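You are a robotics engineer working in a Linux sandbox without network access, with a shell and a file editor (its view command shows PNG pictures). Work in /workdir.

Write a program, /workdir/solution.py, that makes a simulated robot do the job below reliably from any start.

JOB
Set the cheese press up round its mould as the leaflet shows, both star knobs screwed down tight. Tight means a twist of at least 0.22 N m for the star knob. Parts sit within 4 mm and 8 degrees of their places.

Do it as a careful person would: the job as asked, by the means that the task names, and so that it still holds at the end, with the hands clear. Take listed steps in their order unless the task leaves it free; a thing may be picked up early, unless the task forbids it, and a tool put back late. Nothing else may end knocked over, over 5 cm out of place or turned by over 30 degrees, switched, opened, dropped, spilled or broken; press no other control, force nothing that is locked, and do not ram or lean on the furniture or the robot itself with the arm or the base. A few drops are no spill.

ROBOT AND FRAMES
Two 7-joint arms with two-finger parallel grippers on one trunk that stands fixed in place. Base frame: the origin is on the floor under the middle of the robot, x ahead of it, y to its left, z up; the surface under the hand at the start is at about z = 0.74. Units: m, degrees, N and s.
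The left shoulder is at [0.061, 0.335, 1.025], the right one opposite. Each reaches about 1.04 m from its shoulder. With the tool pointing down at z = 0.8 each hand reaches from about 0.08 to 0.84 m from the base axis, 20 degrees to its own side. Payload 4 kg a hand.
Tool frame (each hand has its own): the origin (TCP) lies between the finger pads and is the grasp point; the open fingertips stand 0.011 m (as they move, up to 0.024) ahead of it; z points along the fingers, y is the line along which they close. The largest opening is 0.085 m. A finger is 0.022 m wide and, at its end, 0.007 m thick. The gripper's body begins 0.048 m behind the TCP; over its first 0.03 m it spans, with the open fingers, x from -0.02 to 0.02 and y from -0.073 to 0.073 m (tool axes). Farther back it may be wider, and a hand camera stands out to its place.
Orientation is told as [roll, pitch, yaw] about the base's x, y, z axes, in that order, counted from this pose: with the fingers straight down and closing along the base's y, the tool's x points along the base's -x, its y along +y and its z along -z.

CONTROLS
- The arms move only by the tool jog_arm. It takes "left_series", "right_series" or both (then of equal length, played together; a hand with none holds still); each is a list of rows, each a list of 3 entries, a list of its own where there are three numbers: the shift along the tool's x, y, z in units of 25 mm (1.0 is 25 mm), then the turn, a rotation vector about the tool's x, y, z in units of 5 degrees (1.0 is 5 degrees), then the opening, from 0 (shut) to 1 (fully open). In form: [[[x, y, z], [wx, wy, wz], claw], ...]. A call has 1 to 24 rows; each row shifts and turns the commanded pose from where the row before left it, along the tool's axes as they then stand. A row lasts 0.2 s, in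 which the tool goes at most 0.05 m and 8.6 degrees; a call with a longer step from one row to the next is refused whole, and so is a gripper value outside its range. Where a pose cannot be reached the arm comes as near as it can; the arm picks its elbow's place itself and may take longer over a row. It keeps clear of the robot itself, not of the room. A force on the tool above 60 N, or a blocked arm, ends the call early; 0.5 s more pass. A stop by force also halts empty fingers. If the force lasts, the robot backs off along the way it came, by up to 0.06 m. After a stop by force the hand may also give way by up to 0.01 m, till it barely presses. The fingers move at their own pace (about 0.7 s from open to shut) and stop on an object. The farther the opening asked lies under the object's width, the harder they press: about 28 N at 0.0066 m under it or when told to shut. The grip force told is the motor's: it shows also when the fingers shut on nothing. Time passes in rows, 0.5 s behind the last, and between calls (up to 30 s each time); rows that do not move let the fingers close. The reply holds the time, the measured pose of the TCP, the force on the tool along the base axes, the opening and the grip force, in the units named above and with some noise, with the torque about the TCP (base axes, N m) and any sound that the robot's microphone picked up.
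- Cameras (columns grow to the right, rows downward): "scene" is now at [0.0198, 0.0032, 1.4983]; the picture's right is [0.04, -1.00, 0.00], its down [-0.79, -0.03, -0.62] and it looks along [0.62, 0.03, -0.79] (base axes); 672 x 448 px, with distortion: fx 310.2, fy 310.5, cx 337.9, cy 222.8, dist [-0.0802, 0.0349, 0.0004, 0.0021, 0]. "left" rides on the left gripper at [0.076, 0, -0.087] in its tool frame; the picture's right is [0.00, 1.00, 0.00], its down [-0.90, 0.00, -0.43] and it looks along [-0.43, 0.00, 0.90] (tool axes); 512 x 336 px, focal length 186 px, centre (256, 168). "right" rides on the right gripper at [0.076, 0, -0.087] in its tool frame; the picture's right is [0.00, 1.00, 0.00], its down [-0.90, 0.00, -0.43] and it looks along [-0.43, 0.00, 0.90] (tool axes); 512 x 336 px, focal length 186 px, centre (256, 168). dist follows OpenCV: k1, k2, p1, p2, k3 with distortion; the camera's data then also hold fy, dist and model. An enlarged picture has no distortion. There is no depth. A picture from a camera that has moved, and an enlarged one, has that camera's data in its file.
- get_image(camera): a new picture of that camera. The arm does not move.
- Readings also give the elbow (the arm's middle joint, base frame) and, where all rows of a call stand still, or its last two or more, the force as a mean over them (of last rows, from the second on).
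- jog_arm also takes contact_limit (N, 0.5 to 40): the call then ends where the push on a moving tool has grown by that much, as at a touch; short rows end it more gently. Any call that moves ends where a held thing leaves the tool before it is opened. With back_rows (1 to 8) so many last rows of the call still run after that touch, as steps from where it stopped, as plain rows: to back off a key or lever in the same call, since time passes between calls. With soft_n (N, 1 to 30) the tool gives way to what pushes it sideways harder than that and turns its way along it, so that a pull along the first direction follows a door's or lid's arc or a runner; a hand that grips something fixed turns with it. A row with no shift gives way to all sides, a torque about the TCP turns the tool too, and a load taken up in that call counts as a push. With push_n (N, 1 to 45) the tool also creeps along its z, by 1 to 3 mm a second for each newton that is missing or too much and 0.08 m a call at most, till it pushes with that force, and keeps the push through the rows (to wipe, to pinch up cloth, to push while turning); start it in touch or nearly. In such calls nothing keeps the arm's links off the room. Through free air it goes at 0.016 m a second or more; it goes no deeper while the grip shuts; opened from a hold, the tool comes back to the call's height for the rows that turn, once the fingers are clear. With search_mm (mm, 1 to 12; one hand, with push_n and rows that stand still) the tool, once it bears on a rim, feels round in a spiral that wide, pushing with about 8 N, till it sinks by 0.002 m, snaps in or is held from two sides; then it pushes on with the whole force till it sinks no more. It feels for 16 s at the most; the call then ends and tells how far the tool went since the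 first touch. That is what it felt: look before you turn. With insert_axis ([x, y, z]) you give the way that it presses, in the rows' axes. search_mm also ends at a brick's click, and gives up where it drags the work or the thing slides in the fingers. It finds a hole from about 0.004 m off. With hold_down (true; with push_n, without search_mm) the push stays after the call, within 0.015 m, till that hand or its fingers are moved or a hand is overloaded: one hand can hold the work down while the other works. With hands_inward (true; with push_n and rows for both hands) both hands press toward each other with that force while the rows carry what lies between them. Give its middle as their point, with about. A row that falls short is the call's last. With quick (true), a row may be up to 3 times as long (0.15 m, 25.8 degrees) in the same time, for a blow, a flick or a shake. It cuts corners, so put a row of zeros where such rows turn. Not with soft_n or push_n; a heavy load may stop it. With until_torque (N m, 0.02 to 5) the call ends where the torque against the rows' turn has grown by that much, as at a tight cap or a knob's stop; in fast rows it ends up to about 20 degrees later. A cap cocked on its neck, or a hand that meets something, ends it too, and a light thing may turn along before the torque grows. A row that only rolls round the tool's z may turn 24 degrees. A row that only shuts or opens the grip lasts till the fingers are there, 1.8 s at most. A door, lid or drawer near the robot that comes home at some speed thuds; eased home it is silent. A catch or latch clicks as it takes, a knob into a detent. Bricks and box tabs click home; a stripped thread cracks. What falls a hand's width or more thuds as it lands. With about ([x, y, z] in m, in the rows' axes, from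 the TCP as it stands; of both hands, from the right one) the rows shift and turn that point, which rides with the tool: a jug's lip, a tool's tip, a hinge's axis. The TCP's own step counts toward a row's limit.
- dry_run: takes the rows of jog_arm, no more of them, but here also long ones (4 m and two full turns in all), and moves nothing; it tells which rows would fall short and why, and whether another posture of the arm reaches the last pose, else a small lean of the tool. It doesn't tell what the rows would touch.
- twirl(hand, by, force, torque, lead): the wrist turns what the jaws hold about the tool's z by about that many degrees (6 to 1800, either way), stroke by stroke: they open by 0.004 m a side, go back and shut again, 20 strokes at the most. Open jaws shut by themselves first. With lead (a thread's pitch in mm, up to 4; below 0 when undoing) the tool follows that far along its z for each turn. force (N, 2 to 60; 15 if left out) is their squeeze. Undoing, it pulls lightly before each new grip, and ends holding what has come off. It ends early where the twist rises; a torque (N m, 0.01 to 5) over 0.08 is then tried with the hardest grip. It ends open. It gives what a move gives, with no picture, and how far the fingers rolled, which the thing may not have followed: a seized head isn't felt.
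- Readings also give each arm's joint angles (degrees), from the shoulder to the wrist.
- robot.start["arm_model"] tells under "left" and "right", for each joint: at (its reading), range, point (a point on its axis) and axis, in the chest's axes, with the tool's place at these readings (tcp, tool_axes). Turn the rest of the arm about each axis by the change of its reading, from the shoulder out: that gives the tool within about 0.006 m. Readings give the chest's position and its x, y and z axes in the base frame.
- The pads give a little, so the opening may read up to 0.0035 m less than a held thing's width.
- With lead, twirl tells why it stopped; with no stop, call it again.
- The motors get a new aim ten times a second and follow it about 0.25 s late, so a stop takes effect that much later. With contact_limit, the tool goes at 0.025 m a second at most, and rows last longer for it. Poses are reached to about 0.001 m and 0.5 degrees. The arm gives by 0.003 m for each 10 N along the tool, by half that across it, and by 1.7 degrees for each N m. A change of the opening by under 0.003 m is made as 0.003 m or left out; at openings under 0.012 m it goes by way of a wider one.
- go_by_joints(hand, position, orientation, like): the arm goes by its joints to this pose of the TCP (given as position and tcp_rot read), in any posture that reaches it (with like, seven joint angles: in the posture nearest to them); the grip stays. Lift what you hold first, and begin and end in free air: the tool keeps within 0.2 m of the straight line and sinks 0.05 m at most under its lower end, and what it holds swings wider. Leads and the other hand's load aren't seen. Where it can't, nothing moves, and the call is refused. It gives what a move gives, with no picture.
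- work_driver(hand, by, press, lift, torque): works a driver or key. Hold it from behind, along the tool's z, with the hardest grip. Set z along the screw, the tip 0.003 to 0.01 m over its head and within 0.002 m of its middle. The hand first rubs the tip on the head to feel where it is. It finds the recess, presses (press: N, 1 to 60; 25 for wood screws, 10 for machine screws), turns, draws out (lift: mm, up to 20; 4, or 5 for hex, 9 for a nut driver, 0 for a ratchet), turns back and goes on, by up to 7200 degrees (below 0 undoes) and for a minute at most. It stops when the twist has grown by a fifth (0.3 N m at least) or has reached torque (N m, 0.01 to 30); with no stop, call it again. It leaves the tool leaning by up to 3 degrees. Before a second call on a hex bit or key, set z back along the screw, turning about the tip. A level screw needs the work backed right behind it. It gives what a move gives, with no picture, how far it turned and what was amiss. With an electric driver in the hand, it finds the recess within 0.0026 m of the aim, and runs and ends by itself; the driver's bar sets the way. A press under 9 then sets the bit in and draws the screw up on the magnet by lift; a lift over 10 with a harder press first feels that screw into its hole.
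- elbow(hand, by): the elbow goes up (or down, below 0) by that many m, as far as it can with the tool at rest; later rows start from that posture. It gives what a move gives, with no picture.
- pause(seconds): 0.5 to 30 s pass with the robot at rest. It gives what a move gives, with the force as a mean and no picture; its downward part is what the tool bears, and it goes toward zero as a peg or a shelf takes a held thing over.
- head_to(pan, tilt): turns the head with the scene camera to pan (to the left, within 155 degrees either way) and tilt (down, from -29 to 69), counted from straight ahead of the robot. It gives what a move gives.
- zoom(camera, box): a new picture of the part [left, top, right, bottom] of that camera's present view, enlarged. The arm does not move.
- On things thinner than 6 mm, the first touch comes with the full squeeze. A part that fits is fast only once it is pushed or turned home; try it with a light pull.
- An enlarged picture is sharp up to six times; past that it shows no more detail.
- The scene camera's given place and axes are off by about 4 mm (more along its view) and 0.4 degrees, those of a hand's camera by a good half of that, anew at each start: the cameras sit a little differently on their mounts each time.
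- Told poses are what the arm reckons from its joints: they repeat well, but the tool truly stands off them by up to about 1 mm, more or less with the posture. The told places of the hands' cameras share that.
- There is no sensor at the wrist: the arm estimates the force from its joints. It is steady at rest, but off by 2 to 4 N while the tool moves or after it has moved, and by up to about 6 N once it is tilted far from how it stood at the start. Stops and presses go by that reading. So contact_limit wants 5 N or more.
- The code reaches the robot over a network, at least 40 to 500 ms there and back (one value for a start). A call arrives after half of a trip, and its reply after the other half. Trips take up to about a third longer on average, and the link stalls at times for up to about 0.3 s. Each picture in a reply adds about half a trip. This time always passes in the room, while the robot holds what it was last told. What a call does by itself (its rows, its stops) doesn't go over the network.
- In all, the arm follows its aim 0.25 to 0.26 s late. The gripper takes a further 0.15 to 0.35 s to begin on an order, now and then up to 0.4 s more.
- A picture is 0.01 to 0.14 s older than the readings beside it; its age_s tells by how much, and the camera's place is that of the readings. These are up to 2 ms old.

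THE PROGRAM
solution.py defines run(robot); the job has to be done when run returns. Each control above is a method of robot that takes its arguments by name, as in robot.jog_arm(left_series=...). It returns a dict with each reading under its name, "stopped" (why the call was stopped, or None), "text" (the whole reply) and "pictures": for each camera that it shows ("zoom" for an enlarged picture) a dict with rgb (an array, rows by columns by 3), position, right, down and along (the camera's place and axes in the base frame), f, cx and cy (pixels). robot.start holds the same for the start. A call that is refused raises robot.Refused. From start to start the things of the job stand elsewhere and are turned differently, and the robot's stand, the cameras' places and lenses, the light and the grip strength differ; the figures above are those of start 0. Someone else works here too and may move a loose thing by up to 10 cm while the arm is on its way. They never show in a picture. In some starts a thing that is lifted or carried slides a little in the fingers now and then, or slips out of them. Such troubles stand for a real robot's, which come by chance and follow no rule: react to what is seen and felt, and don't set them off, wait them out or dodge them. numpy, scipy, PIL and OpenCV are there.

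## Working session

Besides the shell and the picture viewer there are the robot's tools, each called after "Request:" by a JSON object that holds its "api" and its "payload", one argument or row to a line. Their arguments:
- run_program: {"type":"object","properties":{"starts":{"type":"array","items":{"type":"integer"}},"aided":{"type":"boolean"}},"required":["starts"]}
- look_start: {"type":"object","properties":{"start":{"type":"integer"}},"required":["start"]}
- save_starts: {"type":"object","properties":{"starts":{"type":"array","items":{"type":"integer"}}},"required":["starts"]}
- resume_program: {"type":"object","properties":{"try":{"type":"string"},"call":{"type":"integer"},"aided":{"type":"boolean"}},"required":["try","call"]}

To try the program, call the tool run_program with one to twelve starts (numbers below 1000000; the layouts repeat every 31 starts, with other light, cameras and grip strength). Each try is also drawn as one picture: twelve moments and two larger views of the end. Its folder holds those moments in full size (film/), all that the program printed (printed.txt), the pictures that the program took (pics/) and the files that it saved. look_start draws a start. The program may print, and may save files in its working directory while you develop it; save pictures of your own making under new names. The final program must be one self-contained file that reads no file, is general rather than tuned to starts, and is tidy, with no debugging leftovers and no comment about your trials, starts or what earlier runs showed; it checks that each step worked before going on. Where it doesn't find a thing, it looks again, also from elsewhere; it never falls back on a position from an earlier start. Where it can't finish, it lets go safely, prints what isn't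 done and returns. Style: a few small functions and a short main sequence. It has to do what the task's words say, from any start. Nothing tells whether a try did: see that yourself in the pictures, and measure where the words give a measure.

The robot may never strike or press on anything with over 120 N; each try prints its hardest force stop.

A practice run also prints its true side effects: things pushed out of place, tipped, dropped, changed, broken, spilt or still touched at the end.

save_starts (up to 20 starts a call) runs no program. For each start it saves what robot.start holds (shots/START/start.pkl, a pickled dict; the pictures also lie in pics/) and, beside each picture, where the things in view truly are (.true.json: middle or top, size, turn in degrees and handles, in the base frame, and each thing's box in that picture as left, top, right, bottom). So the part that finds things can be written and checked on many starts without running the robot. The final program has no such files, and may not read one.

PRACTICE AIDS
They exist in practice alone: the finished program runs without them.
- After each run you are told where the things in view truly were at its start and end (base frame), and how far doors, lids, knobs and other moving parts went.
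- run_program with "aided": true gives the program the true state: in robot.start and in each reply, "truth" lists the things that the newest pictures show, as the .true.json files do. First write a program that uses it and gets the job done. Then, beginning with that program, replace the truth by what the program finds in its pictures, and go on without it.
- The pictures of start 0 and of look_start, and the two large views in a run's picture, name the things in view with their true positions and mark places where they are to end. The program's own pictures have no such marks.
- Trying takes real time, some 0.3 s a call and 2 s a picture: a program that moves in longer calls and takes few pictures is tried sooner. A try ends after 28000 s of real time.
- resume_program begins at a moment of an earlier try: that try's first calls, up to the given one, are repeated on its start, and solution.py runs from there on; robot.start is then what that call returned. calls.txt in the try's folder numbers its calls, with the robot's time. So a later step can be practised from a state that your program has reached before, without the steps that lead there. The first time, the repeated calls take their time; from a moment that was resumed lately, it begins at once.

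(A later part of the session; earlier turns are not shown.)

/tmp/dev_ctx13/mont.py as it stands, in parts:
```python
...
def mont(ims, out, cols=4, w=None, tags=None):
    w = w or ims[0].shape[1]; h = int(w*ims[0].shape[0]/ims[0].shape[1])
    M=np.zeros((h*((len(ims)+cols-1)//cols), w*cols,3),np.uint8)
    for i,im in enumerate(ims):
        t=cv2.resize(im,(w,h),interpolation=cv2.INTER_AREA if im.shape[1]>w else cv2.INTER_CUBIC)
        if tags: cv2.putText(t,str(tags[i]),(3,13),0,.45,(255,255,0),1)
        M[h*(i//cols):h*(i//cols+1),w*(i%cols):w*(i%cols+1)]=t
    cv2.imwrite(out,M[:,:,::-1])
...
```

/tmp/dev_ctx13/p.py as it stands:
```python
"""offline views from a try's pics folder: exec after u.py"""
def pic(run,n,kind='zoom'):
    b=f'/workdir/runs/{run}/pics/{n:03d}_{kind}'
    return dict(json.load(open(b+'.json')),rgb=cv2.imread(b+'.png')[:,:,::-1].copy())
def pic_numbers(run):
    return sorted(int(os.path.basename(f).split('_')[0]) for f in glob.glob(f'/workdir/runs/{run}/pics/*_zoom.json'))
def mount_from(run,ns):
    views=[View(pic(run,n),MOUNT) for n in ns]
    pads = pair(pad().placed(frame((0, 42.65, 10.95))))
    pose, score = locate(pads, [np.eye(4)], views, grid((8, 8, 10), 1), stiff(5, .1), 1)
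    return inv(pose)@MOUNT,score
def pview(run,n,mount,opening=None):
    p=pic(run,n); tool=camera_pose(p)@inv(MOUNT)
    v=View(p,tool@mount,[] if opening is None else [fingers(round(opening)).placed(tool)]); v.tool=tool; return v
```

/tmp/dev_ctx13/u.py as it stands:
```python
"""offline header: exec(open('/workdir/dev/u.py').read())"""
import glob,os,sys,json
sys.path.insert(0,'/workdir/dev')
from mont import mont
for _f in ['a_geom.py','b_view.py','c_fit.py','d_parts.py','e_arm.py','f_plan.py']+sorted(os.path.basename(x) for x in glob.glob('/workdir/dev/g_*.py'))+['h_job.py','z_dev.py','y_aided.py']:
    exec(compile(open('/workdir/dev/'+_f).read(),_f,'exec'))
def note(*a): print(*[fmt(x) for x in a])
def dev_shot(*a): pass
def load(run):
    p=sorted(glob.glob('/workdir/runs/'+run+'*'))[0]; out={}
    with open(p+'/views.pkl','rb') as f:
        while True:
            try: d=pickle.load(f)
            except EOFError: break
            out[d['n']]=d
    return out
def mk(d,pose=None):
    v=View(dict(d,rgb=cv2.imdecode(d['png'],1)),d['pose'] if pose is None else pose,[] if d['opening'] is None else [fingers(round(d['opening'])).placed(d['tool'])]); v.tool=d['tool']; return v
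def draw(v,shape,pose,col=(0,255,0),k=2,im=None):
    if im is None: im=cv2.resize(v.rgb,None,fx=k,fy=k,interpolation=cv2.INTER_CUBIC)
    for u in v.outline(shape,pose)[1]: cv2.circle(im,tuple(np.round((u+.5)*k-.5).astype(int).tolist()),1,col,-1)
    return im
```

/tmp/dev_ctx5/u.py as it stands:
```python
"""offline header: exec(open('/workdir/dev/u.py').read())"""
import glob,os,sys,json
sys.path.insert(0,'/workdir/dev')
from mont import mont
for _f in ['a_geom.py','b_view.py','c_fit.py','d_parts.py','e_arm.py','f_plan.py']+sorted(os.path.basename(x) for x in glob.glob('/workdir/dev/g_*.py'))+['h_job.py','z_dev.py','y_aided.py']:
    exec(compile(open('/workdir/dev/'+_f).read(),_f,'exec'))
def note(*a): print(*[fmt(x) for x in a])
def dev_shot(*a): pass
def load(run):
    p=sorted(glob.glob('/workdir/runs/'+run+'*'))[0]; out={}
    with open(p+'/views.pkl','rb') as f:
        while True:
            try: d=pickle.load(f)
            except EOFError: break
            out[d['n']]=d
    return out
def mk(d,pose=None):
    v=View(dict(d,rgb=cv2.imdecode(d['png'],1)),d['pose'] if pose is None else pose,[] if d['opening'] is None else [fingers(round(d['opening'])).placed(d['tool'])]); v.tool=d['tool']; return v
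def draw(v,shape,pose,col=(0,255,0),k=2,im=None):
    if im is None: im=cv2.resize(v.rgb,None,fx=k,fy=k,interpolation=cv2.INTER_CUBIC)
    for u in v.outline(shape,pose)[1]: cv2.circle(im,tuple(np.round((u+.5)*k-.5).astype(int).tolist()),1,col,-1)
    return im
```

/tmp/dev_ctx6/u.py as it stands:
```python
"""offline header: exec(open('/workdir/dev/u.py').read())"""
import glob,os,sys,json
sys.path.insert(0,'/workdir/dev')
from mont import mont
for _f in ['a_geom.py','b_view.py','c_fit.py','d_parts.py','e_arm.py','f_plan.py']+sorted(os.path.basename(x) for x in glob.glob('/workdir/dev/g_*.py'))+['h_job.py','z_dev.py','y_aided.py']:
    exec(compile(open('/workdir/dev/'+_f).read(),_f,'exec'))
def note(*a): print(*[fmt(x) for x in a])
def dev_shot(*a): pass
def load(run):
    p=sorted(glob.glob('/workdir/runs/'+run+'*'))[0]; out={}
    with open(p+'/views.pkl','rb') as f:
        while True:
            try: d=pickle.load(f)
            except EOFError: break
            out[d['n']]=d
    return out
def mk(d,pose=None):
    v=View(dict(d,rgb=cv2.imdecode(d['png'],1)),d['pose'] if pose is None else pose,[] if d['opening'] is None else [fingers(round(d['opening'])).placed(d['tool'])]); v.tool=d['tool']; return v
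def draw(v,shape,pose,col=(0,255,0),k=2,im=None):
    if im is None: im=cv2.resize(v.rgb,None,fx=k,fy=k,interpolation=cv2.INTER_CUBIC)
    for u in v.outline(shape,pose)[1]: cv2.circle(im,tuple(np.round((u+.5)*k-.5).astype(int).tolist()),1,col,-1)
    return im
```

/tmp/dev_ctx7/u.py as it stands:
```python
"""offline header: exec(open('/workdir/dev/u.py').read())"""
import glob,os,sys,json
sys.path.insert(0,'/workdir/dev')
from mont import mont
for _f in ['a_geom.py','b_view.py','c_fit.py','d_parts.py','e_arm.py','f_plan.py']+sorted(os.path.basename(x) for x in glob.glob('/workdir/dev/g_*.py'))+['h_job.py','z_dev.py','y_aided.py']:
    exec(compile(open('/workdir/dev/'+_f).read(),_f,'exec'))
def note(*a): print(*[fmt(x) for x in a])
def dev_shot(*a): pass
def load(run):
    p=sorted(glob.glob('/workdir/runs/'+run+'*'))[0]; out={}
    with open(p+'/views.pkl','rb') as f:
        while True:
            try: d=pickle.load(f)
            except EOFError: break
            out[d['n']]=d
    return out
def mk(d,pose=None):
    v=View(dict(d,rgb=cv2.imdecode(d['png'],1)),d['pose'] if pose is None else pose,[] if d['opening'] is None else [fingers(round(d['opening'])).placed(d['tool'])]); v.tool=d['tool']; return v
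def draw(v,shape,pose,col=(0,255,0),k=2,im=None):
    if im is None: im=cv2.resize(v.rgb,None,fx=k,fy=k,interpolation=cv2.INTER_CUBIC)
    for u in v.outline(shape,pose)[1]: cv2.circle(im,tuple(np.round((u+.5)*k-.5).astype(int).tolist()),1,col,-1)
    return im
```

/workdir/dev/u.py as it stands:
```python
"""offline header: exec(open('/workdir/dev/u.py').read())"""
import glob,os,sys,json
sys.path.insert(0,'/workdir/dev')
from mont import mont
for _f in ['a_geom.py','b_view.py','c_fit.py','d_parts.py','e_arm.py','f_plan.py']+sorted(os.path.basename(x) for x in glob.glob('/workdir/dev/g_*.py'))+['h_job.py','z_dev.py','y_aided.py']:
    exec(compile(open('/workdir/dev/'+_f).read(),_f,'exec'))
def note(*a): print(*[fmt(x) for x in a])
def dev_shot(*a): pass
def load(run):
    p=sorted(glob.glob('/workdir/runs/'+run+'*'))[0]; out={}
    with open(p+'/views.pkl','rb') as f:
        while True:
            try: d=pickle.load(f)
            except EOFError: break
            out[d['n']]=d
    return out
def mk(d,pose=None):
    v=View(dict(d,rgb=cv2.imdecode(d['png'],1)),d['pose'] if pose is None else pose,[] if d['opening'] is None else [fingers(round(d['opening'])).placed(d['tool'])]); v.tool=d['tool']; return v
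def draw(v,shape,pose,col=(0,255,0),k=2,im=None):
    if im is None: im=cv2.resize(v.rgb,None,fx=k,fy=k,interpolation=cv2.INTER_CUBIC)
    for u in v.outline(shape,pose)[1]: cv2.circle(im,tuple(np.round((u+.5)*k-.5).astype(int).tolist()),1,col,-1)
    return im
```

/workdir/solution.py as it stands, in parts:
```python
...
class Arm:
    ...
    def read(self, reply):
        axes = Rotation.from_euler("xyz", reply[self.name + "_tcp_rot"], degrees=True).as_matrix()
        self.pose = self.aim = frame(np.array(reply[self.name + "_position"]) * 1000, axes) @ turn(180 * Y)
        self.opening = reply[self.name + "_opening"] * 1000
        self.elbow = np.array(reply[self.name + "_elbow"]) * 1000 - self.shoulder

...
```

Request:
{"api": "run_program", "payload": {
  "starts": [366,342,344,345,347,348,349,350,354,357,364,370]
}}

```text
start 366: the program ran to its end; ended at 2674 s after 927 calls; force stops 0; side effects: none; picture: runs/043_start366/film.png
truly, at the start (base frame, m): cheese press base middle [0.635, -0.01, 0.834], turned -90.0 degrees; whey tray middle [0.67, 0.175, 0.76], turned -90.0 degrees; filled cheese mould middle [0.673, -0.184, 0.775], turned 106.0 degrees; blue follower disc middle [0.645, -0.317, 0.766], turned 174.0 degrees; pusher block middle [0.674, 0.308, 0.767], turned 11.0 degrees; pale pressure bar middle [0.532, 0.037, 0.765], turned 91.0 degrees; red gauge pin middle [0.59, -0.2, 0.782], turned -90.0 degrees; spring cup middle [0.59, 0.385, 0.753], turned -140.0 degrees; steel spring middle [0.49, 0.236, 0.765], turned 52.0 degrees; spring cup middle [0.431, -0.256, 0.745], turned 72.0 degrees; steel spring middle [0.654, -0.433, 0.751], turned -180.0 degrees; dark top bar middle [0.449, 0.04, 0.758], turned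 -81.0 degrees; star knob middle [0.437, 0.315, 0.755], turned -65.0 degrees; star knob middle [0.57, -0.348, 0.759], turned -145.0 degrees; grey parts board middle [0.595, -0.01, 0.752], turned -90.0 degrees; cheese press leaflet middle [0.863, -0.025, 0.873], turned -91.0 degrees
truly, at the end (base frame, m): cheese press base middle [0.621, -0.014, 0.834], turned -98.0 degrees; whey tray middle [0.62, -0.014, 0.781], turned -46.0 degrees; filled cheese mould middle [0.62, -0.015, 0.799], turned -83.0 degrees; blue follower disc middle [0.619, -0.014, 0.82], turned 57.0 degrees; pusher block middle [0.62, -0.014, 0.829], turned -116.0 degrees; pale pressure bar middle [0.621, -0.014, 0.853], turned -98.0 degrees; red gauge pin middle [0.62, -0.014, 0.881], turned -139.0 degrees; spring cup middle [0.632, 0.067, 0.865], turned 19.0 degrees; steel spring middle [0.632, 0.068, 0.879], turned -6.0 degrees; spring cup middle [0.609, -0.094, 0.865], turned -159.0 degrees; steel spring middle [0.608, -0.094, 0.879], turned -38.0 degrees; dark top bar middle [0.621, -0.013, 0.9], turned 82.0 degrees; star knob middle [0.632, 0.068, 0.915], turned -107.0 degrees; star knob middle [0.609, -0.095, 0.915], turned -138.0 degrees
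Trying again: the pusher block slipped out.
Trying again: the spring cup slipped out.
Trying again: the spring slipped out.
Trying again: the spring slipped out.
The press is set up and both knobs are tight.

start 342: the program ran to its end; ended at 1944 s after 547 calls; force stops 0; side effects: none; picture: runs/043_start342/film.png
truly, at the start (base frame, m): cheese press base middle [0.599, -0.056, 0.834], turned 95.0 degrees; whey tray middle [0.615, 0.142, 0.76], turned -90.0 degrees; filled cheese mould middle [0.626, -0.228, 0.775], turned -90.0 degrees; blue follower disc middle [0.601, -0.441, 0.764], turned 100.0 degrees; pusher block middle [0.715, 0.217, 0.757], turned 54.0 degrees; pale pressure bar middle [0.478, -0.043, 0.765], turned -90.0 degrees; red gauge pin middle [0.536, -0.233, 0.782], turned -90.0 degrees; spring cup middle [0.611, 0.341, 0.755], turned -80.0 degrees; steel spring middle [0.462, 0.308, 0.765], turned -4.0 degrees; spring cup middle [0.402, -0.278, 0.755], turned 40.0 degrees; steel spring middle [0.672, -0.369, 0.765], turned 129.0 degrees; dark top bar middle [0.422, 0.041, 0.762], turned -91.0 degrees; star knob middle [0.514, 0.256, 0.759], turned 116.0 degrees; star knob middle [0.459, -0.311, 0.759], turned -176.0 degrees; grey parts board middle [0.54, -0.043, 0.752], turned -90.0 degrees; cheese press leaflet middle [0.821, -0.058, 0.873], turned -88.0 degrees
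truly, at the end (base frame, m): cheese press base middle [0.599, -0.056, 0.834], turned 95.0 degrees; whey tray middle [0.599, -0.056, 0.781], turned -112.0 degrees; filled cheese mould middle [0.599, -0.056, 0.8], turned -45.0 degrees; blue follower disc middle [0.6, -0.056, 0.821], turned -157.0 degrees; pusher block middle [0.707, 0.079, 0.761], turned -178.0 degrees; pale pressure bar middle [0.478, -0.043, 0.765], turned -90.0 degrees; red gauge pin middle [0.536, -0.233, 0.782], turned -90.0 degrees; spring cup middle [0.611, 0.341, 0.755], turned -80.0 degrees; steel spring middle [0.462, 0.308, 0.765], turned -4.0 degrees; spring cup middle [0.402, -0.278, 0.755], turned 40.0 degrees; steel spring middle [0.672, -0.369, 0.765], turned 129.0 degrees; dark top bar middle [0.422, 0.041, 0.762], turned -91.0 degrees; star knob middle [0.514, 0.256, 0.759], turned 116.0 degrees; star knob middle [0.459, -0.311, 0.759], turned -176.0 degrees
Trying again: the pusher block slipped out.
Trying again: no way was found to take the pusher block.
Trying again: no way was found to take the pusher block.
Trying again: no way was found to take the pusher block.
Trying again: no way was found to take the pusher block.
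Trying again: no way was found to take the pusher block.
Trying again: no way was found to take the pusher block.
Trying again: no way was found to take the pusher block.
Trying again: no way was found to take the pusher block.
Trying again: no way was found to take the pusher block.
Trying again: no way was found to take the pusher block.
Trying again: no way was found to take the pusher block.
Not done: the pusher block could not be put in its place. The knobs are not tight. Parts not in place: pusher block, pale bar, spring cup, spring cup, spring, spring, pin, dark bar, knob, knob.

start 344: the program ran to its end; ended at 2889 s after 896 calls; force stops 0; side effects: none; picture: runs/043_start344/film.png
truly, at the start (base frame, m): cheese press base middle [0.567, 0.049, 0.834], turned -89.0 degrees; whey tray middle [0.404, 0.287, 0.76], turned -91.0 degrees; filled cheese mould middle [0.722, -0.245, 0.765], turned -127.0 degrees; blue follower disc middle [0.58, -0.232, 0.766], turned -13.0 degrees; pusher block middle [0.64, 0.431, 0.767], turned -59.0 degrees; pale pressure bar middle [0.465, 0.048, 0.765], turned -89.0 degrees; red gauge pin middle [0.524, -0.142, 0.782], turned -89.0 degrees; spring cup middle [0.429, 0.42, 0.755], turned -97.0 degrees; steel spring middle [0.475, 0.396, 0.765], turned 5.0 degrees; spring cup middle [0.464, -0.16, 0.755], turned 15.0 degrees; steel spring middle [0.584, -0.373, 0.751], turned -174.0 degrees; dark top bar middle [0.382, -0.049, 0.756], turned -85.0 degrees; star knob middle [0.569, 0.424, 0.759], turned -59.0 degrees; star knob middle [0.519, -0.333, 0.759], turned 55.0 degrees; grey parts board middle [0.527, 0.048, 0.752], turned -89.0 degrees; cheese press leaflet middle [0.824, 0.068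, 0.873], turned -89.0 degrees
truly, at the end (base frame, m): cheese press base middle [0.564, 0.049, 0.834], turned -90.0 degrees; whey tray middle [0.563, 0.048, 0.781], turned -128.0 degrees; filled cheese mould middle [0.564, 0.048, 0.799], turned -102.0 degrees; blue follower disc middle [0.563, 0.048, 0.82], turned 82.0 degrees; pusher block middle [0.562, 0.048, 0.829], turned -122.0 degrees; pale pressure bar middle [0.563, 0.049, 0.853], turned -90.0 degrees; red gauge pin middle [0.563, 0.049, 0.881], turned -109.0 degrees; spring cup middle [0.563, 0.13, 0.865], turned -178.0 degrees; steel spring middle [0.562, 0.13, 0.879], turned 123.0 degrees; spring cup middle [0.563, -0.033, 0.865], turned -64.0 degrees; steel spring middle [0.562, -0.033, 0.879], turned 145.0 degrees; dark top bar middle [0.563, 0.05, 0.9], turned 90.0 degrees; star knob middle [0.564, 0.131, 0.915], turned 16.0 degrees; star knob middle [0.564, -0.033, 0.915], turned 141.0 degrees
Trying again: the pusher block slipped out.
Trying again: the spring slipped out.
Trying again: the fingers met something beside the spring.
Trying again: no way was found to take the spring.
Trying again: no way was found to take the spring.
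The press is set up and both knobs are tight.

start 345: the program ran to its end; ended at 2041 s after 800 calls; force stops 0; side effects: none; picture: runs/043_start345/film.png
truly, at the start (base frame, m): cheese press base middle [0.679, 0.054, 0.834], turned -90.0 degrees; whey tray middle [0.681, 0.251, 0.76], turned 20.0 degrees; filled cheese mould middle [0.723, -0.132, 0.775], turned -90.0 degrees; blue follower disc middle [0.507, -0.27, 0.766], turned -4.0 degrees; pusher block middle [0.801, 0.35, 0.764], turned 9.0 degrees; pale pressure bar middle [0.577, 0.054, 0.765], turned -90.0 degrees; red gauge pin middle [0.633, -0.136, 0.782], turned -90.0 degrees; spring cup middle [0.486, 0.249, 0.753], turned -54.0 degrees; steel spring middle [0.573, 0.273, 0.765], turned -15.0 degrees; spring cup middle [0.594, -0.124, 0.755], turned 36.0 degrees; steel spring middle [0.543, -0.201, 0.765], turned 27.0 degrees; dark top bar middle [0.524, 0.055, 0.764], turned -90.0 degrees; star knob middle [0.48, 0.298, 0.751], turned 86.0 degrees; star knob middle [0.588, -0.314, 0.759], turned 143.0 degrees; grey parts board middle [0.639, 0.054, 0.752], turned -90.0 degrees
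truly, at the end (base frame, m): cheese press base middle [0.673, 0.042, 0.834], turned -108.0 degrees; whey tray middle [0.673, 0.041, 0.781], turned 41.0 degrees; filled cheese mould middle [0.674, 0.041, 0.799], turned -23.0 degrees; blue follower disc middle [0.674, 0.04, 0.82], turned -76.0 degrees; pusher block middle [0.673, 0.04, 0.829], turned 14.0 degrees; pale pressure bar middle [0.673, 0.042, 0.853], turned -108.0 degrees; red gauge pin middle [0.673, 0.041, 0.881], turned -12.0 degrees; spring cup middle [0.699, 0.119, 0.865], turned 73.0 degrees; steel spring middle [0.699, 0.12, 0.879], turned -38.0 degrees; spring cup middle [0.649, -0.036, 0.865], turned 123.0 degrees; steel spring middle [0.649, -0.036, 0.879], turned 99.0 degrees; dark top bar middle [0.674, 0.042, 0.9], turned -107.0 degrees; star knob middle [0.699, 0.12, 0.915], turned 141.0 degrees; star knob middle [0.648, -0.036, 0.915], turned 155.0 degrees
Trying again: the spring is not where it was expected.
The press is set up and both knobs are tight.

start 347: the program ran to its end; ended at 2348 s after 893 calls; force stops 0; side effects: none; picture: runs/043_start347/film.png
truly, at the start (base frame, m): cheese press base middle [0.687, -0.048, 0.834], turned 87.0 degrees; whey tray middle [0.67, 0.125, 0.76], turned -90.0 degrees; filled cheese mould middle [0.76, -0.366, 0.772], turned 165.0 degrees; blue follower disc middle [0.514, -0.447, 0.766], turned 61.0 degrees; pusher block middle [0.788, 0.196, 0.757], turned -41.0 degrees; pale pressure bar middle [0.533, -0.06, 0.765], turned -90.0 degrees; red gauge pin middle [0.59, -0.25, 0.782], turned -90.0 degrees; spring cup middle [0.439, 0.166, 0.752], turned 102.0 degrees; steel spring middle [0.57, 0.137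, 0.765], turned -111.0 degrees; spring cup middle [0.439, -0.272, 0.752], turned -129.0 degrees; steel spring middle [0.601, -0.315, 0.765], turned 18.0 degrees; dark top bar middle [0.423, -0.001, 0.746], turned -89.0 degrees; star knob middle [0.492, 0.2, 0.759], turned 22.0 degrees; star knob middle [0.68, -0.297, 0.759], turned 87.0 degrees; grey parts board middle [0.595, -0.06, 0.752], turned -90.0 degrees; cheese press leaflet middle [0.88, -0.068, 0.873], turned -90.0 degrees
truly, at the end (base frame, m): cheese press base middle [0.687, -0.046, 0.834], turned 87.0 degrees; whey tray middle [0.686, -0.047, 0.781], turned -28.0 degrees; filled cheese mould middle [0.685, -0.047, 0.799], turned -177.0 degrees; blue follower disc middle [0.684, -0.047, 0.82], turned 118.0 degrees; pusher block middle [0.684, -0.047, 0.829], turned -53.0 degrees; pale pressure bar middle [0.687, -0.046, 0.853], turned -93.0 degrees; red gauge pin middle [0.687, -0.046, 0.881], turned -13.0 degrees; spring cup middle [0.69, 0.036, 0.865], turned -125.0 degrees; steel spring middle [0.689, 0.036, 0.879], turned -173.0 degrees; spring cup middle [0.683, -0.128, 0.865], turned -25.0 degrees; steel spring middle [0.684, -0.128, 0.879], turned 144.0 degrees; dark top bar middle [0.687, -0.046, 0.9], turned -93.0 degrees; star knob middle [0.691, 0.036, 0.915], turned -55.0 degrees; star knob middle [0.683, -0.128, 0.915], turned 43.0 degrees
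Trying again: the spring is not where it was expected.
The press is set up and both knobs are tight.

start 348: the program ran to its end; ended at 2248 s after 810 calls; force stops 0; side effects: none; picture: runs/043_start348/film.png
truly, at the start (base frame, m): cheese press base middle [0.585, -0.01, 0.834], turned -90.0 degrees; whey tray middle [0.62, 0.175, 0.76], turned -90.0 degrees; filled cheese mould middle [0.622, -0.185, 0.775], turned 88.0 degrees; blue follower disc middle [0.483, -0.412, 0.763], turned 92.0 degrees; pusher block middle [0.656, 0.32, 0.767], turned 28.0 degrees; pale pressure bar middle [0.483, -0.01, 0.765], turned -90.0 degrees; red gauge pin middle [0.54, -0.2, 0.782], turned -90.0 degrees; spring cup middle [0.416, 0.362, 0.755], turned -92.0 degrees; steel spring middle [0.523, 0.216, 0.765], turned 170.0 degrees; spring cup middle [0.54, -0.161, 0.755], turned 130.0 degrees; steel spring middle [0.588, -0.367, 0.765], turned 47.0 degrees; dark top bar middle [0.404, -0.116, 0.756], turned 110.0 degrees; star knob middle [0.581, 0.37, 0.759], turned -56.0 degrees; star knob middle [0.424, -0.288, 0.759], turned 77.0 degrees; grey parts board middle [0.545, -0.01, 0.752], turned -90.0 degrees
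truly, at the end (base frame, m): cheese press base middle [0.586, -0.012, 0.834], turned -96.0 degrees; whey tray middle [0.586, -0.013, 0.781], turned -111.0 degrees; filled cheese mould middle [0.586, -0.013, 0.799], turned -91.0 degrees; blue follower disc middle [0.586, -0.014, 0.82], turned -41.0 degrees; pusher block middle [0.586, -0.014, 0.829], turned 11.0 degrees; pale pressure bar middle [0.587, -0.011, 0.853], turned -95.0 degrees; red gauge pin middle [0.587, -0.012, 0.881], turned 71.0 degrees; spring cup middle [0.594, 0.07, 0.865], turned 147.0 degrees; steel spring middle [0.594, 0.07, 0.879], turned -109.0 degrees; spring cup middle [0.579, -0.093, 0.865], turned -32.0 degrees; steel spring middle [0.58, -0.093, 0.879], turned 68.0 degrees; dark top bar middle [0.587, -0.012, 0.9], turned -95.0 degrees; star knob middle [0.594, 0.069, 0.915], turned 31.0 degrees; star knob middle [0.578, -0.094, 0.915], turned 133.0 degrees
Trying again: the follower slipped out.
Trying again: the dark bar slipped out.
The press is set up and both knobs are tight.

start 349: the program ran to its end; ended at 2111 s after 807 calls; force stops 0; side effects: none; picture: runs/043_start349/film.png
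truly, at the start (base frame, m): cheese press base middle [0.627, 0.031, 0.834], turned -88.0 degrees; whey tray middle [0.579, 0.363, 0.76], turned 176.0 degrees; filled cheese mould middle [0.677, -0.152, 0.775], turned -88.0 degrees; blue follower disc middle [0.577, -0.351, 0.766], turned 37.0 degrees; pusher block middle [0.788, 0.296, 0.757], turned 88.0 degrees; pale pressure bar middle [0.525, 0.028, 0.765], turned -88.0 degrees; red gauge pin middle [0.587, -0.16, 0.782], turned -88.0 degrees; spring cup middle [0.495, 0.299, 0.755], turned -1.0 degrees; steel spring middle [0.483, -0.003, 0.765], turned 124.0 degrees; spring cup middle [0.545, -0.135, 0.755], turned -148.0 degrees; steel spring middle [0.731, -0.3, 0.765], turned 76.0 degrees; dark top bar middle [0.416, -0.066, 0.746], turned -86.0 degrees; star knob middle [0.553, 0.225, 0.759], turned -157.0 degrees; star knob middle [0.578, -0.26, 0.759], turned -179.0 degrees; grey parts board middle [0.587, 0.03, 0.752], turned -88.0 degrees
truly, at the end (base frame, m): cheese press base middle [0.625, 0.03, 0.834], turned -89.0 degrees; whey tray middle [0.625, 0.03, 0.781], turned 165.0 degrees; filled cheese mould middle [0.625, 0.029, 0.799], turned 141.0 degrees; blue follower disc middle [0.624, 0.029, 0.82], turned -138.0 degrees; pusher block middle [0.624, 0.03, 0.829], turned 60.0 degrees; pale pressure bar middle [0.625, 0.031, 0.853], turned -89.0 degrees; red gauge pin middle [0.624, 0.032, 0.881], turned -149.0 degrees; spring cup middle [0.623, 0.113, 0.865], turned -111.0 degrees; steel spring middle [0.622, 0.113, 0.879], turned 108.0 degrees; spring cup middle [0.626, -0.051, 0.865], turned 29.0 degrees; steel spring middle [0.626, -0.05, 0.879], turned -104.0 degrees; dark top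 bar middle [0.624, 0.031, 0.9], turned 91.0 degrees; star knob middle [0.623, 0.112, 0.915], turned -66.0 degrees; star knob middle [0.626, -0.052, 0.915], turned -96.0 degrees
Trying again: the tray slipped out.
Trying again: the spring is not where it was expected.
The press is set up and both knobs are tight.

start 350: the program ran to its end; ended at 2106 s after 795 calls; force stops 0; side effects: none; picture: runs/043_start350/film.png
truly, at the start (base frame, m): cheese press base middle [0.652, 0.051, 0.834], turned 94.0 degrees; whey tray middle [0.658, 0.233, 0.76], turned -89.0 degrees; filled cheese mould middle [0.78, -0.24, 0.765], turned -10.0 degrees; blue follower disc middle [0.542, -0.322, 0.766], turned 112.0 degrees; pusher block middle [0.783, 0.378, 0.757], turned -33.0 degrees; pale pressure bar middle [0.547, 0.116, 0.763], turned -90.0 degrees; red gauge pin middle [0.584, -0.143, 0.782], turned -89.0 degrees; spring cup middle [0.502, -0.089, 0.755], turned 167.0 degrees; steel spring middle [0.607, 0.426, 0.765], turned -42.0 degrees; spring cup middle [0.449, -0.205, 0.755], turned 92.0 degrees; steel spring middle [0.573, -0.23, 0.765], turned -53.0 degrees; dark top bar middle [0.427, -0.04, 0.752], turned 91.0 degrees; star knob middle [0.56, 0.337, 0.759], turned 141.0 degrees; star knob middle [0.624, -0.354, 0.751], turned -30.0 degrees; grey parts board middle [0.586, 0.047, 0.752], turned -89.0 degrees
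truly, at the end (base frame, m): cheese press base middle [0.65, 0.05, 0.834], turned 92.0 degrees; whey tray middle [0.65, 0.049, 0.781], turned -29.0 degrees; filled cheese mould middle [0.65, 0.049, 0.799], turned 21.0 degrees; blue follower disc middle [0.649, 0.049, 0.82], turned -141.0 degrees; pusher block middle [0.65, 0.049, 0.829], turned -71.0 degrees; pale pressure bar middle [0.649, 0.051, 0.853], turned -88.0 degrees; red gauge pin middle [0.649, 0.05, 0.881], turned -153.0 degrees; spring cup middle [0.647, 0.132, 0.865], turned -97.0 degrees; steel spring middle [0.647, 0.132, 0.879], turned -163.0 degrees; spring cup middle [0.653, -0.032, 0.865], turned 153.0 degrees; steel spring middle [0.652, -0.031, 0.879], turned -18.0 degrees; dark top bar middle [0.649, 0.05, 0.9], turned -88.0 degrees; star knob middle [0.647, 0.132, 0.915], turned -31.0 degrees; star knob middle [0.653, -0.032, 0.915], turned -9.0 degrees
Trying again: the spring is not where it was expected.
The press is set up and both knobs are tight.

start 354: the program ran to its end; ended at 2457 s after 940 calls; force stops 0; side effects: none; picture: runs/043_start354/film.png
truly, at the start (base frame, m): cheese press base middle [0.739, -0.131, 0.834], turned -91.0 degrees; whey tray middle [0.723, 0.247, 0.76], turned 102.0 degrees; filled cheese mould middle [0.885, -0.418, 0.765], turned 59.0 degrees; blue follower disc middle [0.753, -0.517, 0.766], turned 66.0 degrees; pusher block middle [0.847, 0.206, 0.767], turned 58.0 degrees; pale pressure bar middle [0.637, -0.13, 0.765], turned -91.0 degrees; red gauge pin middle [0.691, -0.321, 0.782], turned -91.0 degrees; spring cup middle [0.539, -0.133, 0.751], turned 131.0 degrees; steel spring middle [0.539, 0.008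, 0.755], turned -12.0 degrees; spring cup middle [0.629, -0.319, 0.755], turned 100.0 degrees; steel spring middle [0.645, -0.439, 0.765], turned 93.0 degrees; dark top bar middle [0.565, -0.276, 0.76], turned 89.0 degrees; star knob middle [0.637, 0.053, 0.759], turned 165.0 degrees; star knob middle [0.754, -0.419, 0.759], turned 167.0 degrees
truly, at the end (base frame, m): cheese press base middle [0.728, -0.129, 0.834], turned -87.0 degrees; whey tray middle [0.728, -0.129, 0.781], turned 165.0 degrees; filled cheese mould middle [0.727, -0.13, 0.799], turned 88.0 degrees; blue follower disc middle [0.727, -0.13, 0.82], turned 120.0 degrees; pusher block middle [0.728, -0.131, 0.829], turned 76.0 degrees; pale pressure bar middle [0.727, -0.129, 0.853], turned -87.0 degrees; red gauge pin middle [0.727, -0.129, 0.881], turned 13.0 degrees; spring cup middle [0.723, -0.047, 0.865], turned -57.0 degrees; steel spring middle [0.722, -0.047, 0.879], turned -8.0 degrees; spring cup middle [0.733, -0.211, 0.865], turned 151.0 degrees; steel spring middle [0.733, -0.211, 0.879], turned -3.0 degrees; dark top bar middle [0.727, -0.128, 0.9], turned 93.0 degrees; star knob middle [0.723, -0.047, 0.915], turned -63.0 degrees; star knob middle [0.732, -0.211, 0.915], turned 83.0 degrees
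Trying again: the spring cup slipped out.
Trying again: the spring slipped out.
Trying again: the dark bar slipped out.
The press is set up and both knobs are tight.

start 357: the program ran to its end; ended at 2187 s after 808 calls; force stops 0; side effects: none; picture: runs/043_start357/film.png
truly, at the start (base frame, m): cheese press base middle [0.58, -0.058, 0.834], turned -91.0 degrees; whey tray middle [0.586, 0.315, 0.76], turned -127.0 degrees; filled cheese mould middle [0.626, -0.273, 0.775], turned -82.0 degrees; blue follower disc middle [0.658, -0.376, 0.766], turned -127.0 degrees; pusher block middle [0.717, 0.209, 0.757], turned 177.0 degrees; pale pressure bar middle [0.478, -0.056, 0.765], turned -91.0 degrees; red gauge pin middle [0.531, -0.247, 0.782], turned -91.0 degrees; spring cup middle [0.435, 0.333, 0.755], turned -139.0 degrees; steel spring middle [0.466, 0.282, 0.765], turned -50.0 degrees; spring cup middle [0.599, -0.196, 0.755], turned -82.0 degrees; steel spring middle [0.581, -0.479, 0.751], turned -178.0 degrees; dark top bar middle [0.369, -0.02, 0.746], turned -94.0 degrees; star knob middle [0.385, 0.16, 0.751], turned 138.0 degrees; star knob middle [0.528, -0.392, 0.759], turned -168.0 degrees; grey parts board middle [0.54, -0.058, 0.752], turned -91.0 degrees; cheese press leaflet middle [0.819, -0.044, 0.873], turned -91.0 degrees
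truly, at the end (base frame, m): cheese press base middle [0.566, -0.062, 0.834], turned -95.0 degrees; whey tray middle [0.565, -0.061, 0.781], turned -138.0 degrees; filled cheese mould middle [0.565, -0.06, 0.799], turned 145.0 degrees; blue follower disc middle [0.565, -0.06, 0.82], turned -30.0 degrees; pusher block middle [0.564, -0.06, 0.829], turned 89.0 degrees; pale pressure bar middle [0.566, -0.061, 0.853], turned -94.0 degrees; red gauge pin middle [0.566, -0.061, 0.881], turned -109.0 degrees; spring cup middle [0.573, 0.02, 0.865], turned 124.0 degrees; steel spring middle [0.573, 0.019, 0.879], turned -92.0 degrees; spring cup middle [0.56, -0.143, 0.865], turned -74.0 degrees; steel spring middle [0.561, -0.143, 0.879], turned 58.0 degrees; dark top bar middle [0.567, -0.061, 0.9], turned -94.0 degrees; star knob middle [0.573, 0.02, 0.915], turned 142.0 degrees; star knob middle [0.56, -0.143, 0.915], turned -112.0 degrees
Trying again: the dark bar does not sit right.
Trying again: the dark bar is caught.
The press is set up and both knobs are tight.

start 364: the program ran to its end; ended at 2210 s after 836 calls; force stops 0; side effects: none; picture: runs/043_start364/film.png
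truly, at the start (base frame, m): cheese press base middle [0.685, 0.09, 0.834], turned -90.0 degrees; whey tray middle [0.511, 0.281, 0.76], turned 57.0 degrees; filled cheese mould middle [0.73, -0.095, 0.775], turned -90.0 degrees; blue follower disc middle [0.743, -0.186, 0.766], turned -169.0 degrees; pusher block middle [0.761, 0.464, 0.767], turned -60.0 degrees; pale pressure bar middle [0.583, 0.09, 0.765], turned -90.0 degrees; red gauge pin middle [0.64, -0.1, 0.782], turned -90.0 degrees; spring cup middle [0.635, 0.231, 0.755], turned 129.0 degrees; steel spring middle [0.702, 0.446, 0.765], turned 21.0 degrees; spring cup middle [0.477, -0.095, 0.745], turned 90.0 degrees; steel spring middle [0.694, -0.278, 0.765], turned 108.0 degrees; dark top bar middle [0.53, 0.09, 0.764], turned -90.0 degrees; star knob middle [0.691, 0.254, 0.759], turned -29.0 degrees; star knob middle [0.615, -0.23, 0.759], turned 117.0 degrees; grey parts board middle [0.645, 0.09, 0.752], turned -90.0 degrees
truly, at the end (base frame, m): cheese press base middle [0.672, 0.085, 0.834], turned -99.0 degrees; whey tray middle [0.672, 0.085, 0.781], turned 66.0 degrees; filled cheese mould middle [0.672, 0.085, 0.799], turned -37.0 degrees; blue follower disc middle [0.671, 0.085, 0.82], turned -93.0 degrees; pusher block middle [0.672, 0.085, 0.829], turned -109.0 degrees; pale pressure bar middle [0.671, 0.085, 0.853], turned -99.0 degrees; red gauge pin middle [0.671, 0.085, 0.881], turned -134.0 degrees; spring cup middle [0.685, 0.166, 0.865], turned -111.0 degrees; steel spring middle [0.685, 0.166, 0.879], turned -63.0 degrees; spring cup middle [0.658, 0.005, 0.865], turned -11.0 degrees; steel spring middle [0.658, 0.005, 0.879], turned -110.0 degrees; dark top bar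 middle [0.672, 0.086, 0.9], turned -99.0 degrees; star knob middle [0.685, 0.166, 0.915], turned -22.0 degrees; star knob middle [0.658, 0.004, 0.915], turned 108.0 degrees
The press is set up and both knobs are tight.

start 370: the program ran to its end; ended at 2074 s after 793 calls; force stops 0; side effects: none; picture: runs/043_start370/film.png
truly, at the start (base frame, m): cheese press base middle [0.585, -0.01, 0.834], turned -90.0 degrees; whey tray middle [0.559, 0.176, 0.76], turned -96.0 degrees; filled cheese mould middle [0.621, -0.174, 0.775], turned 70.0 degrees; blue follower disc middle [0.674, -0.399, 0.766], turned 109.0 degrees; pusher block middle [0.684, 0.298, 0.767], turned -135.0 degrees; pale pressure bar middle [0.483, -0.01, 0.765], turned -90.0 degrees; red gauge pin middle [0.54, -0.2, 0.782], turned -90.0 degrees; spring cup middle [0.478, -0.169, 0.755], turned -13.0 degrees; steel spring middle [0.614, 0.378, 0.765], turned -36.0 degrees; spring cup middle [0.389, -0.143, 0.752], turned -99.0 degrees; steel spring middle [0.461, -0.43, 0.751], turned -179.0 degrees; dark top bar middle [0.43, -0.01, 0.764], turned -90.0 degrees; star knob middle [0.511, 0.39, 0.751], turned 17.0 degrees; star knob middle [0.633, -0.299, 0.759], turned -151.0 degrees; grey parts board middle [0.545, -0.01, 0.752], turned -90.0 degrees; cheese press leaflet middle [0.822, 0.005, 0.873], turned -88.0 degrees
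truly, at the end (base frame, m): cheese press base middle [0.581, -0.009, 0.834], turned -91.0 degrees; whey tray middle [0.581, -0.009, 0.781], turned -132.0 degrees; filled cheese mould middle [0.58, -0.009, 0.799], turned -111.0 degrees; blue follower disc middle [0.58, -0.008, 0.82], turned -107.0 degrees; pusher block middle [0.58, -0.009, 0.829], turned -1.0 degrees; pale pressure bar middle [0.581, -0.009, 0.853], turned -90.0 degrees; red gauge pin middle [0.582, -0.009, 0.881], turned -110.0 degrees; spring cup middle [0.581, -0.091, 0.865], turned 138.0 degrees; steel spring middle [0.583, 0.073, 0.879], turned 21.0 degrees; spring cup middle [0.583, 0.073, 0.865], turned 152.0 degrees; steel spring middle [0.582, -0.09, 0.879], turned 49.0 degrees; dark top bar middle [0.582, -0.009, 0.9], turned -91.0 degrees; star knob middle [0.583, 0.073, 0.915], turned -6.0 degrees; star knob middle [0.58, -0.091, 0.915], turned -127.0 degrees
Trying again: the spring slipped out.
The press is set up and both knobs are tight.
```

```bash
cd /workdir; cmp solution.py dev/sol_final3.txt && echo same; cat > /tmp/m342.py <<'E'
exec(open('/workdir/dev/u.py').read()); exec(open('/workdir/dev/p.py').read())
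run='043_start342'
ns=pic_numbers(run)
print(ns[:14], ns[-24:])
ims=[pic(run,n)['rgb'] for n in ns[-12:]]
mont(ims,'/tmp/m.png',4,400,ns[-12:])
E
python3 /tmp/m342.py
```

```text
same
[1, 2, 6, 7, 12, 13, 14, 15, 16, 17, 22, 25, 34, 37] [543, 544, 545, 546, 549, 552, 557, 560, 564, 566, 567, 570, 571, 574, 575, 578, 579, 580, 581, 582, 583, 587, 590, 594]
```

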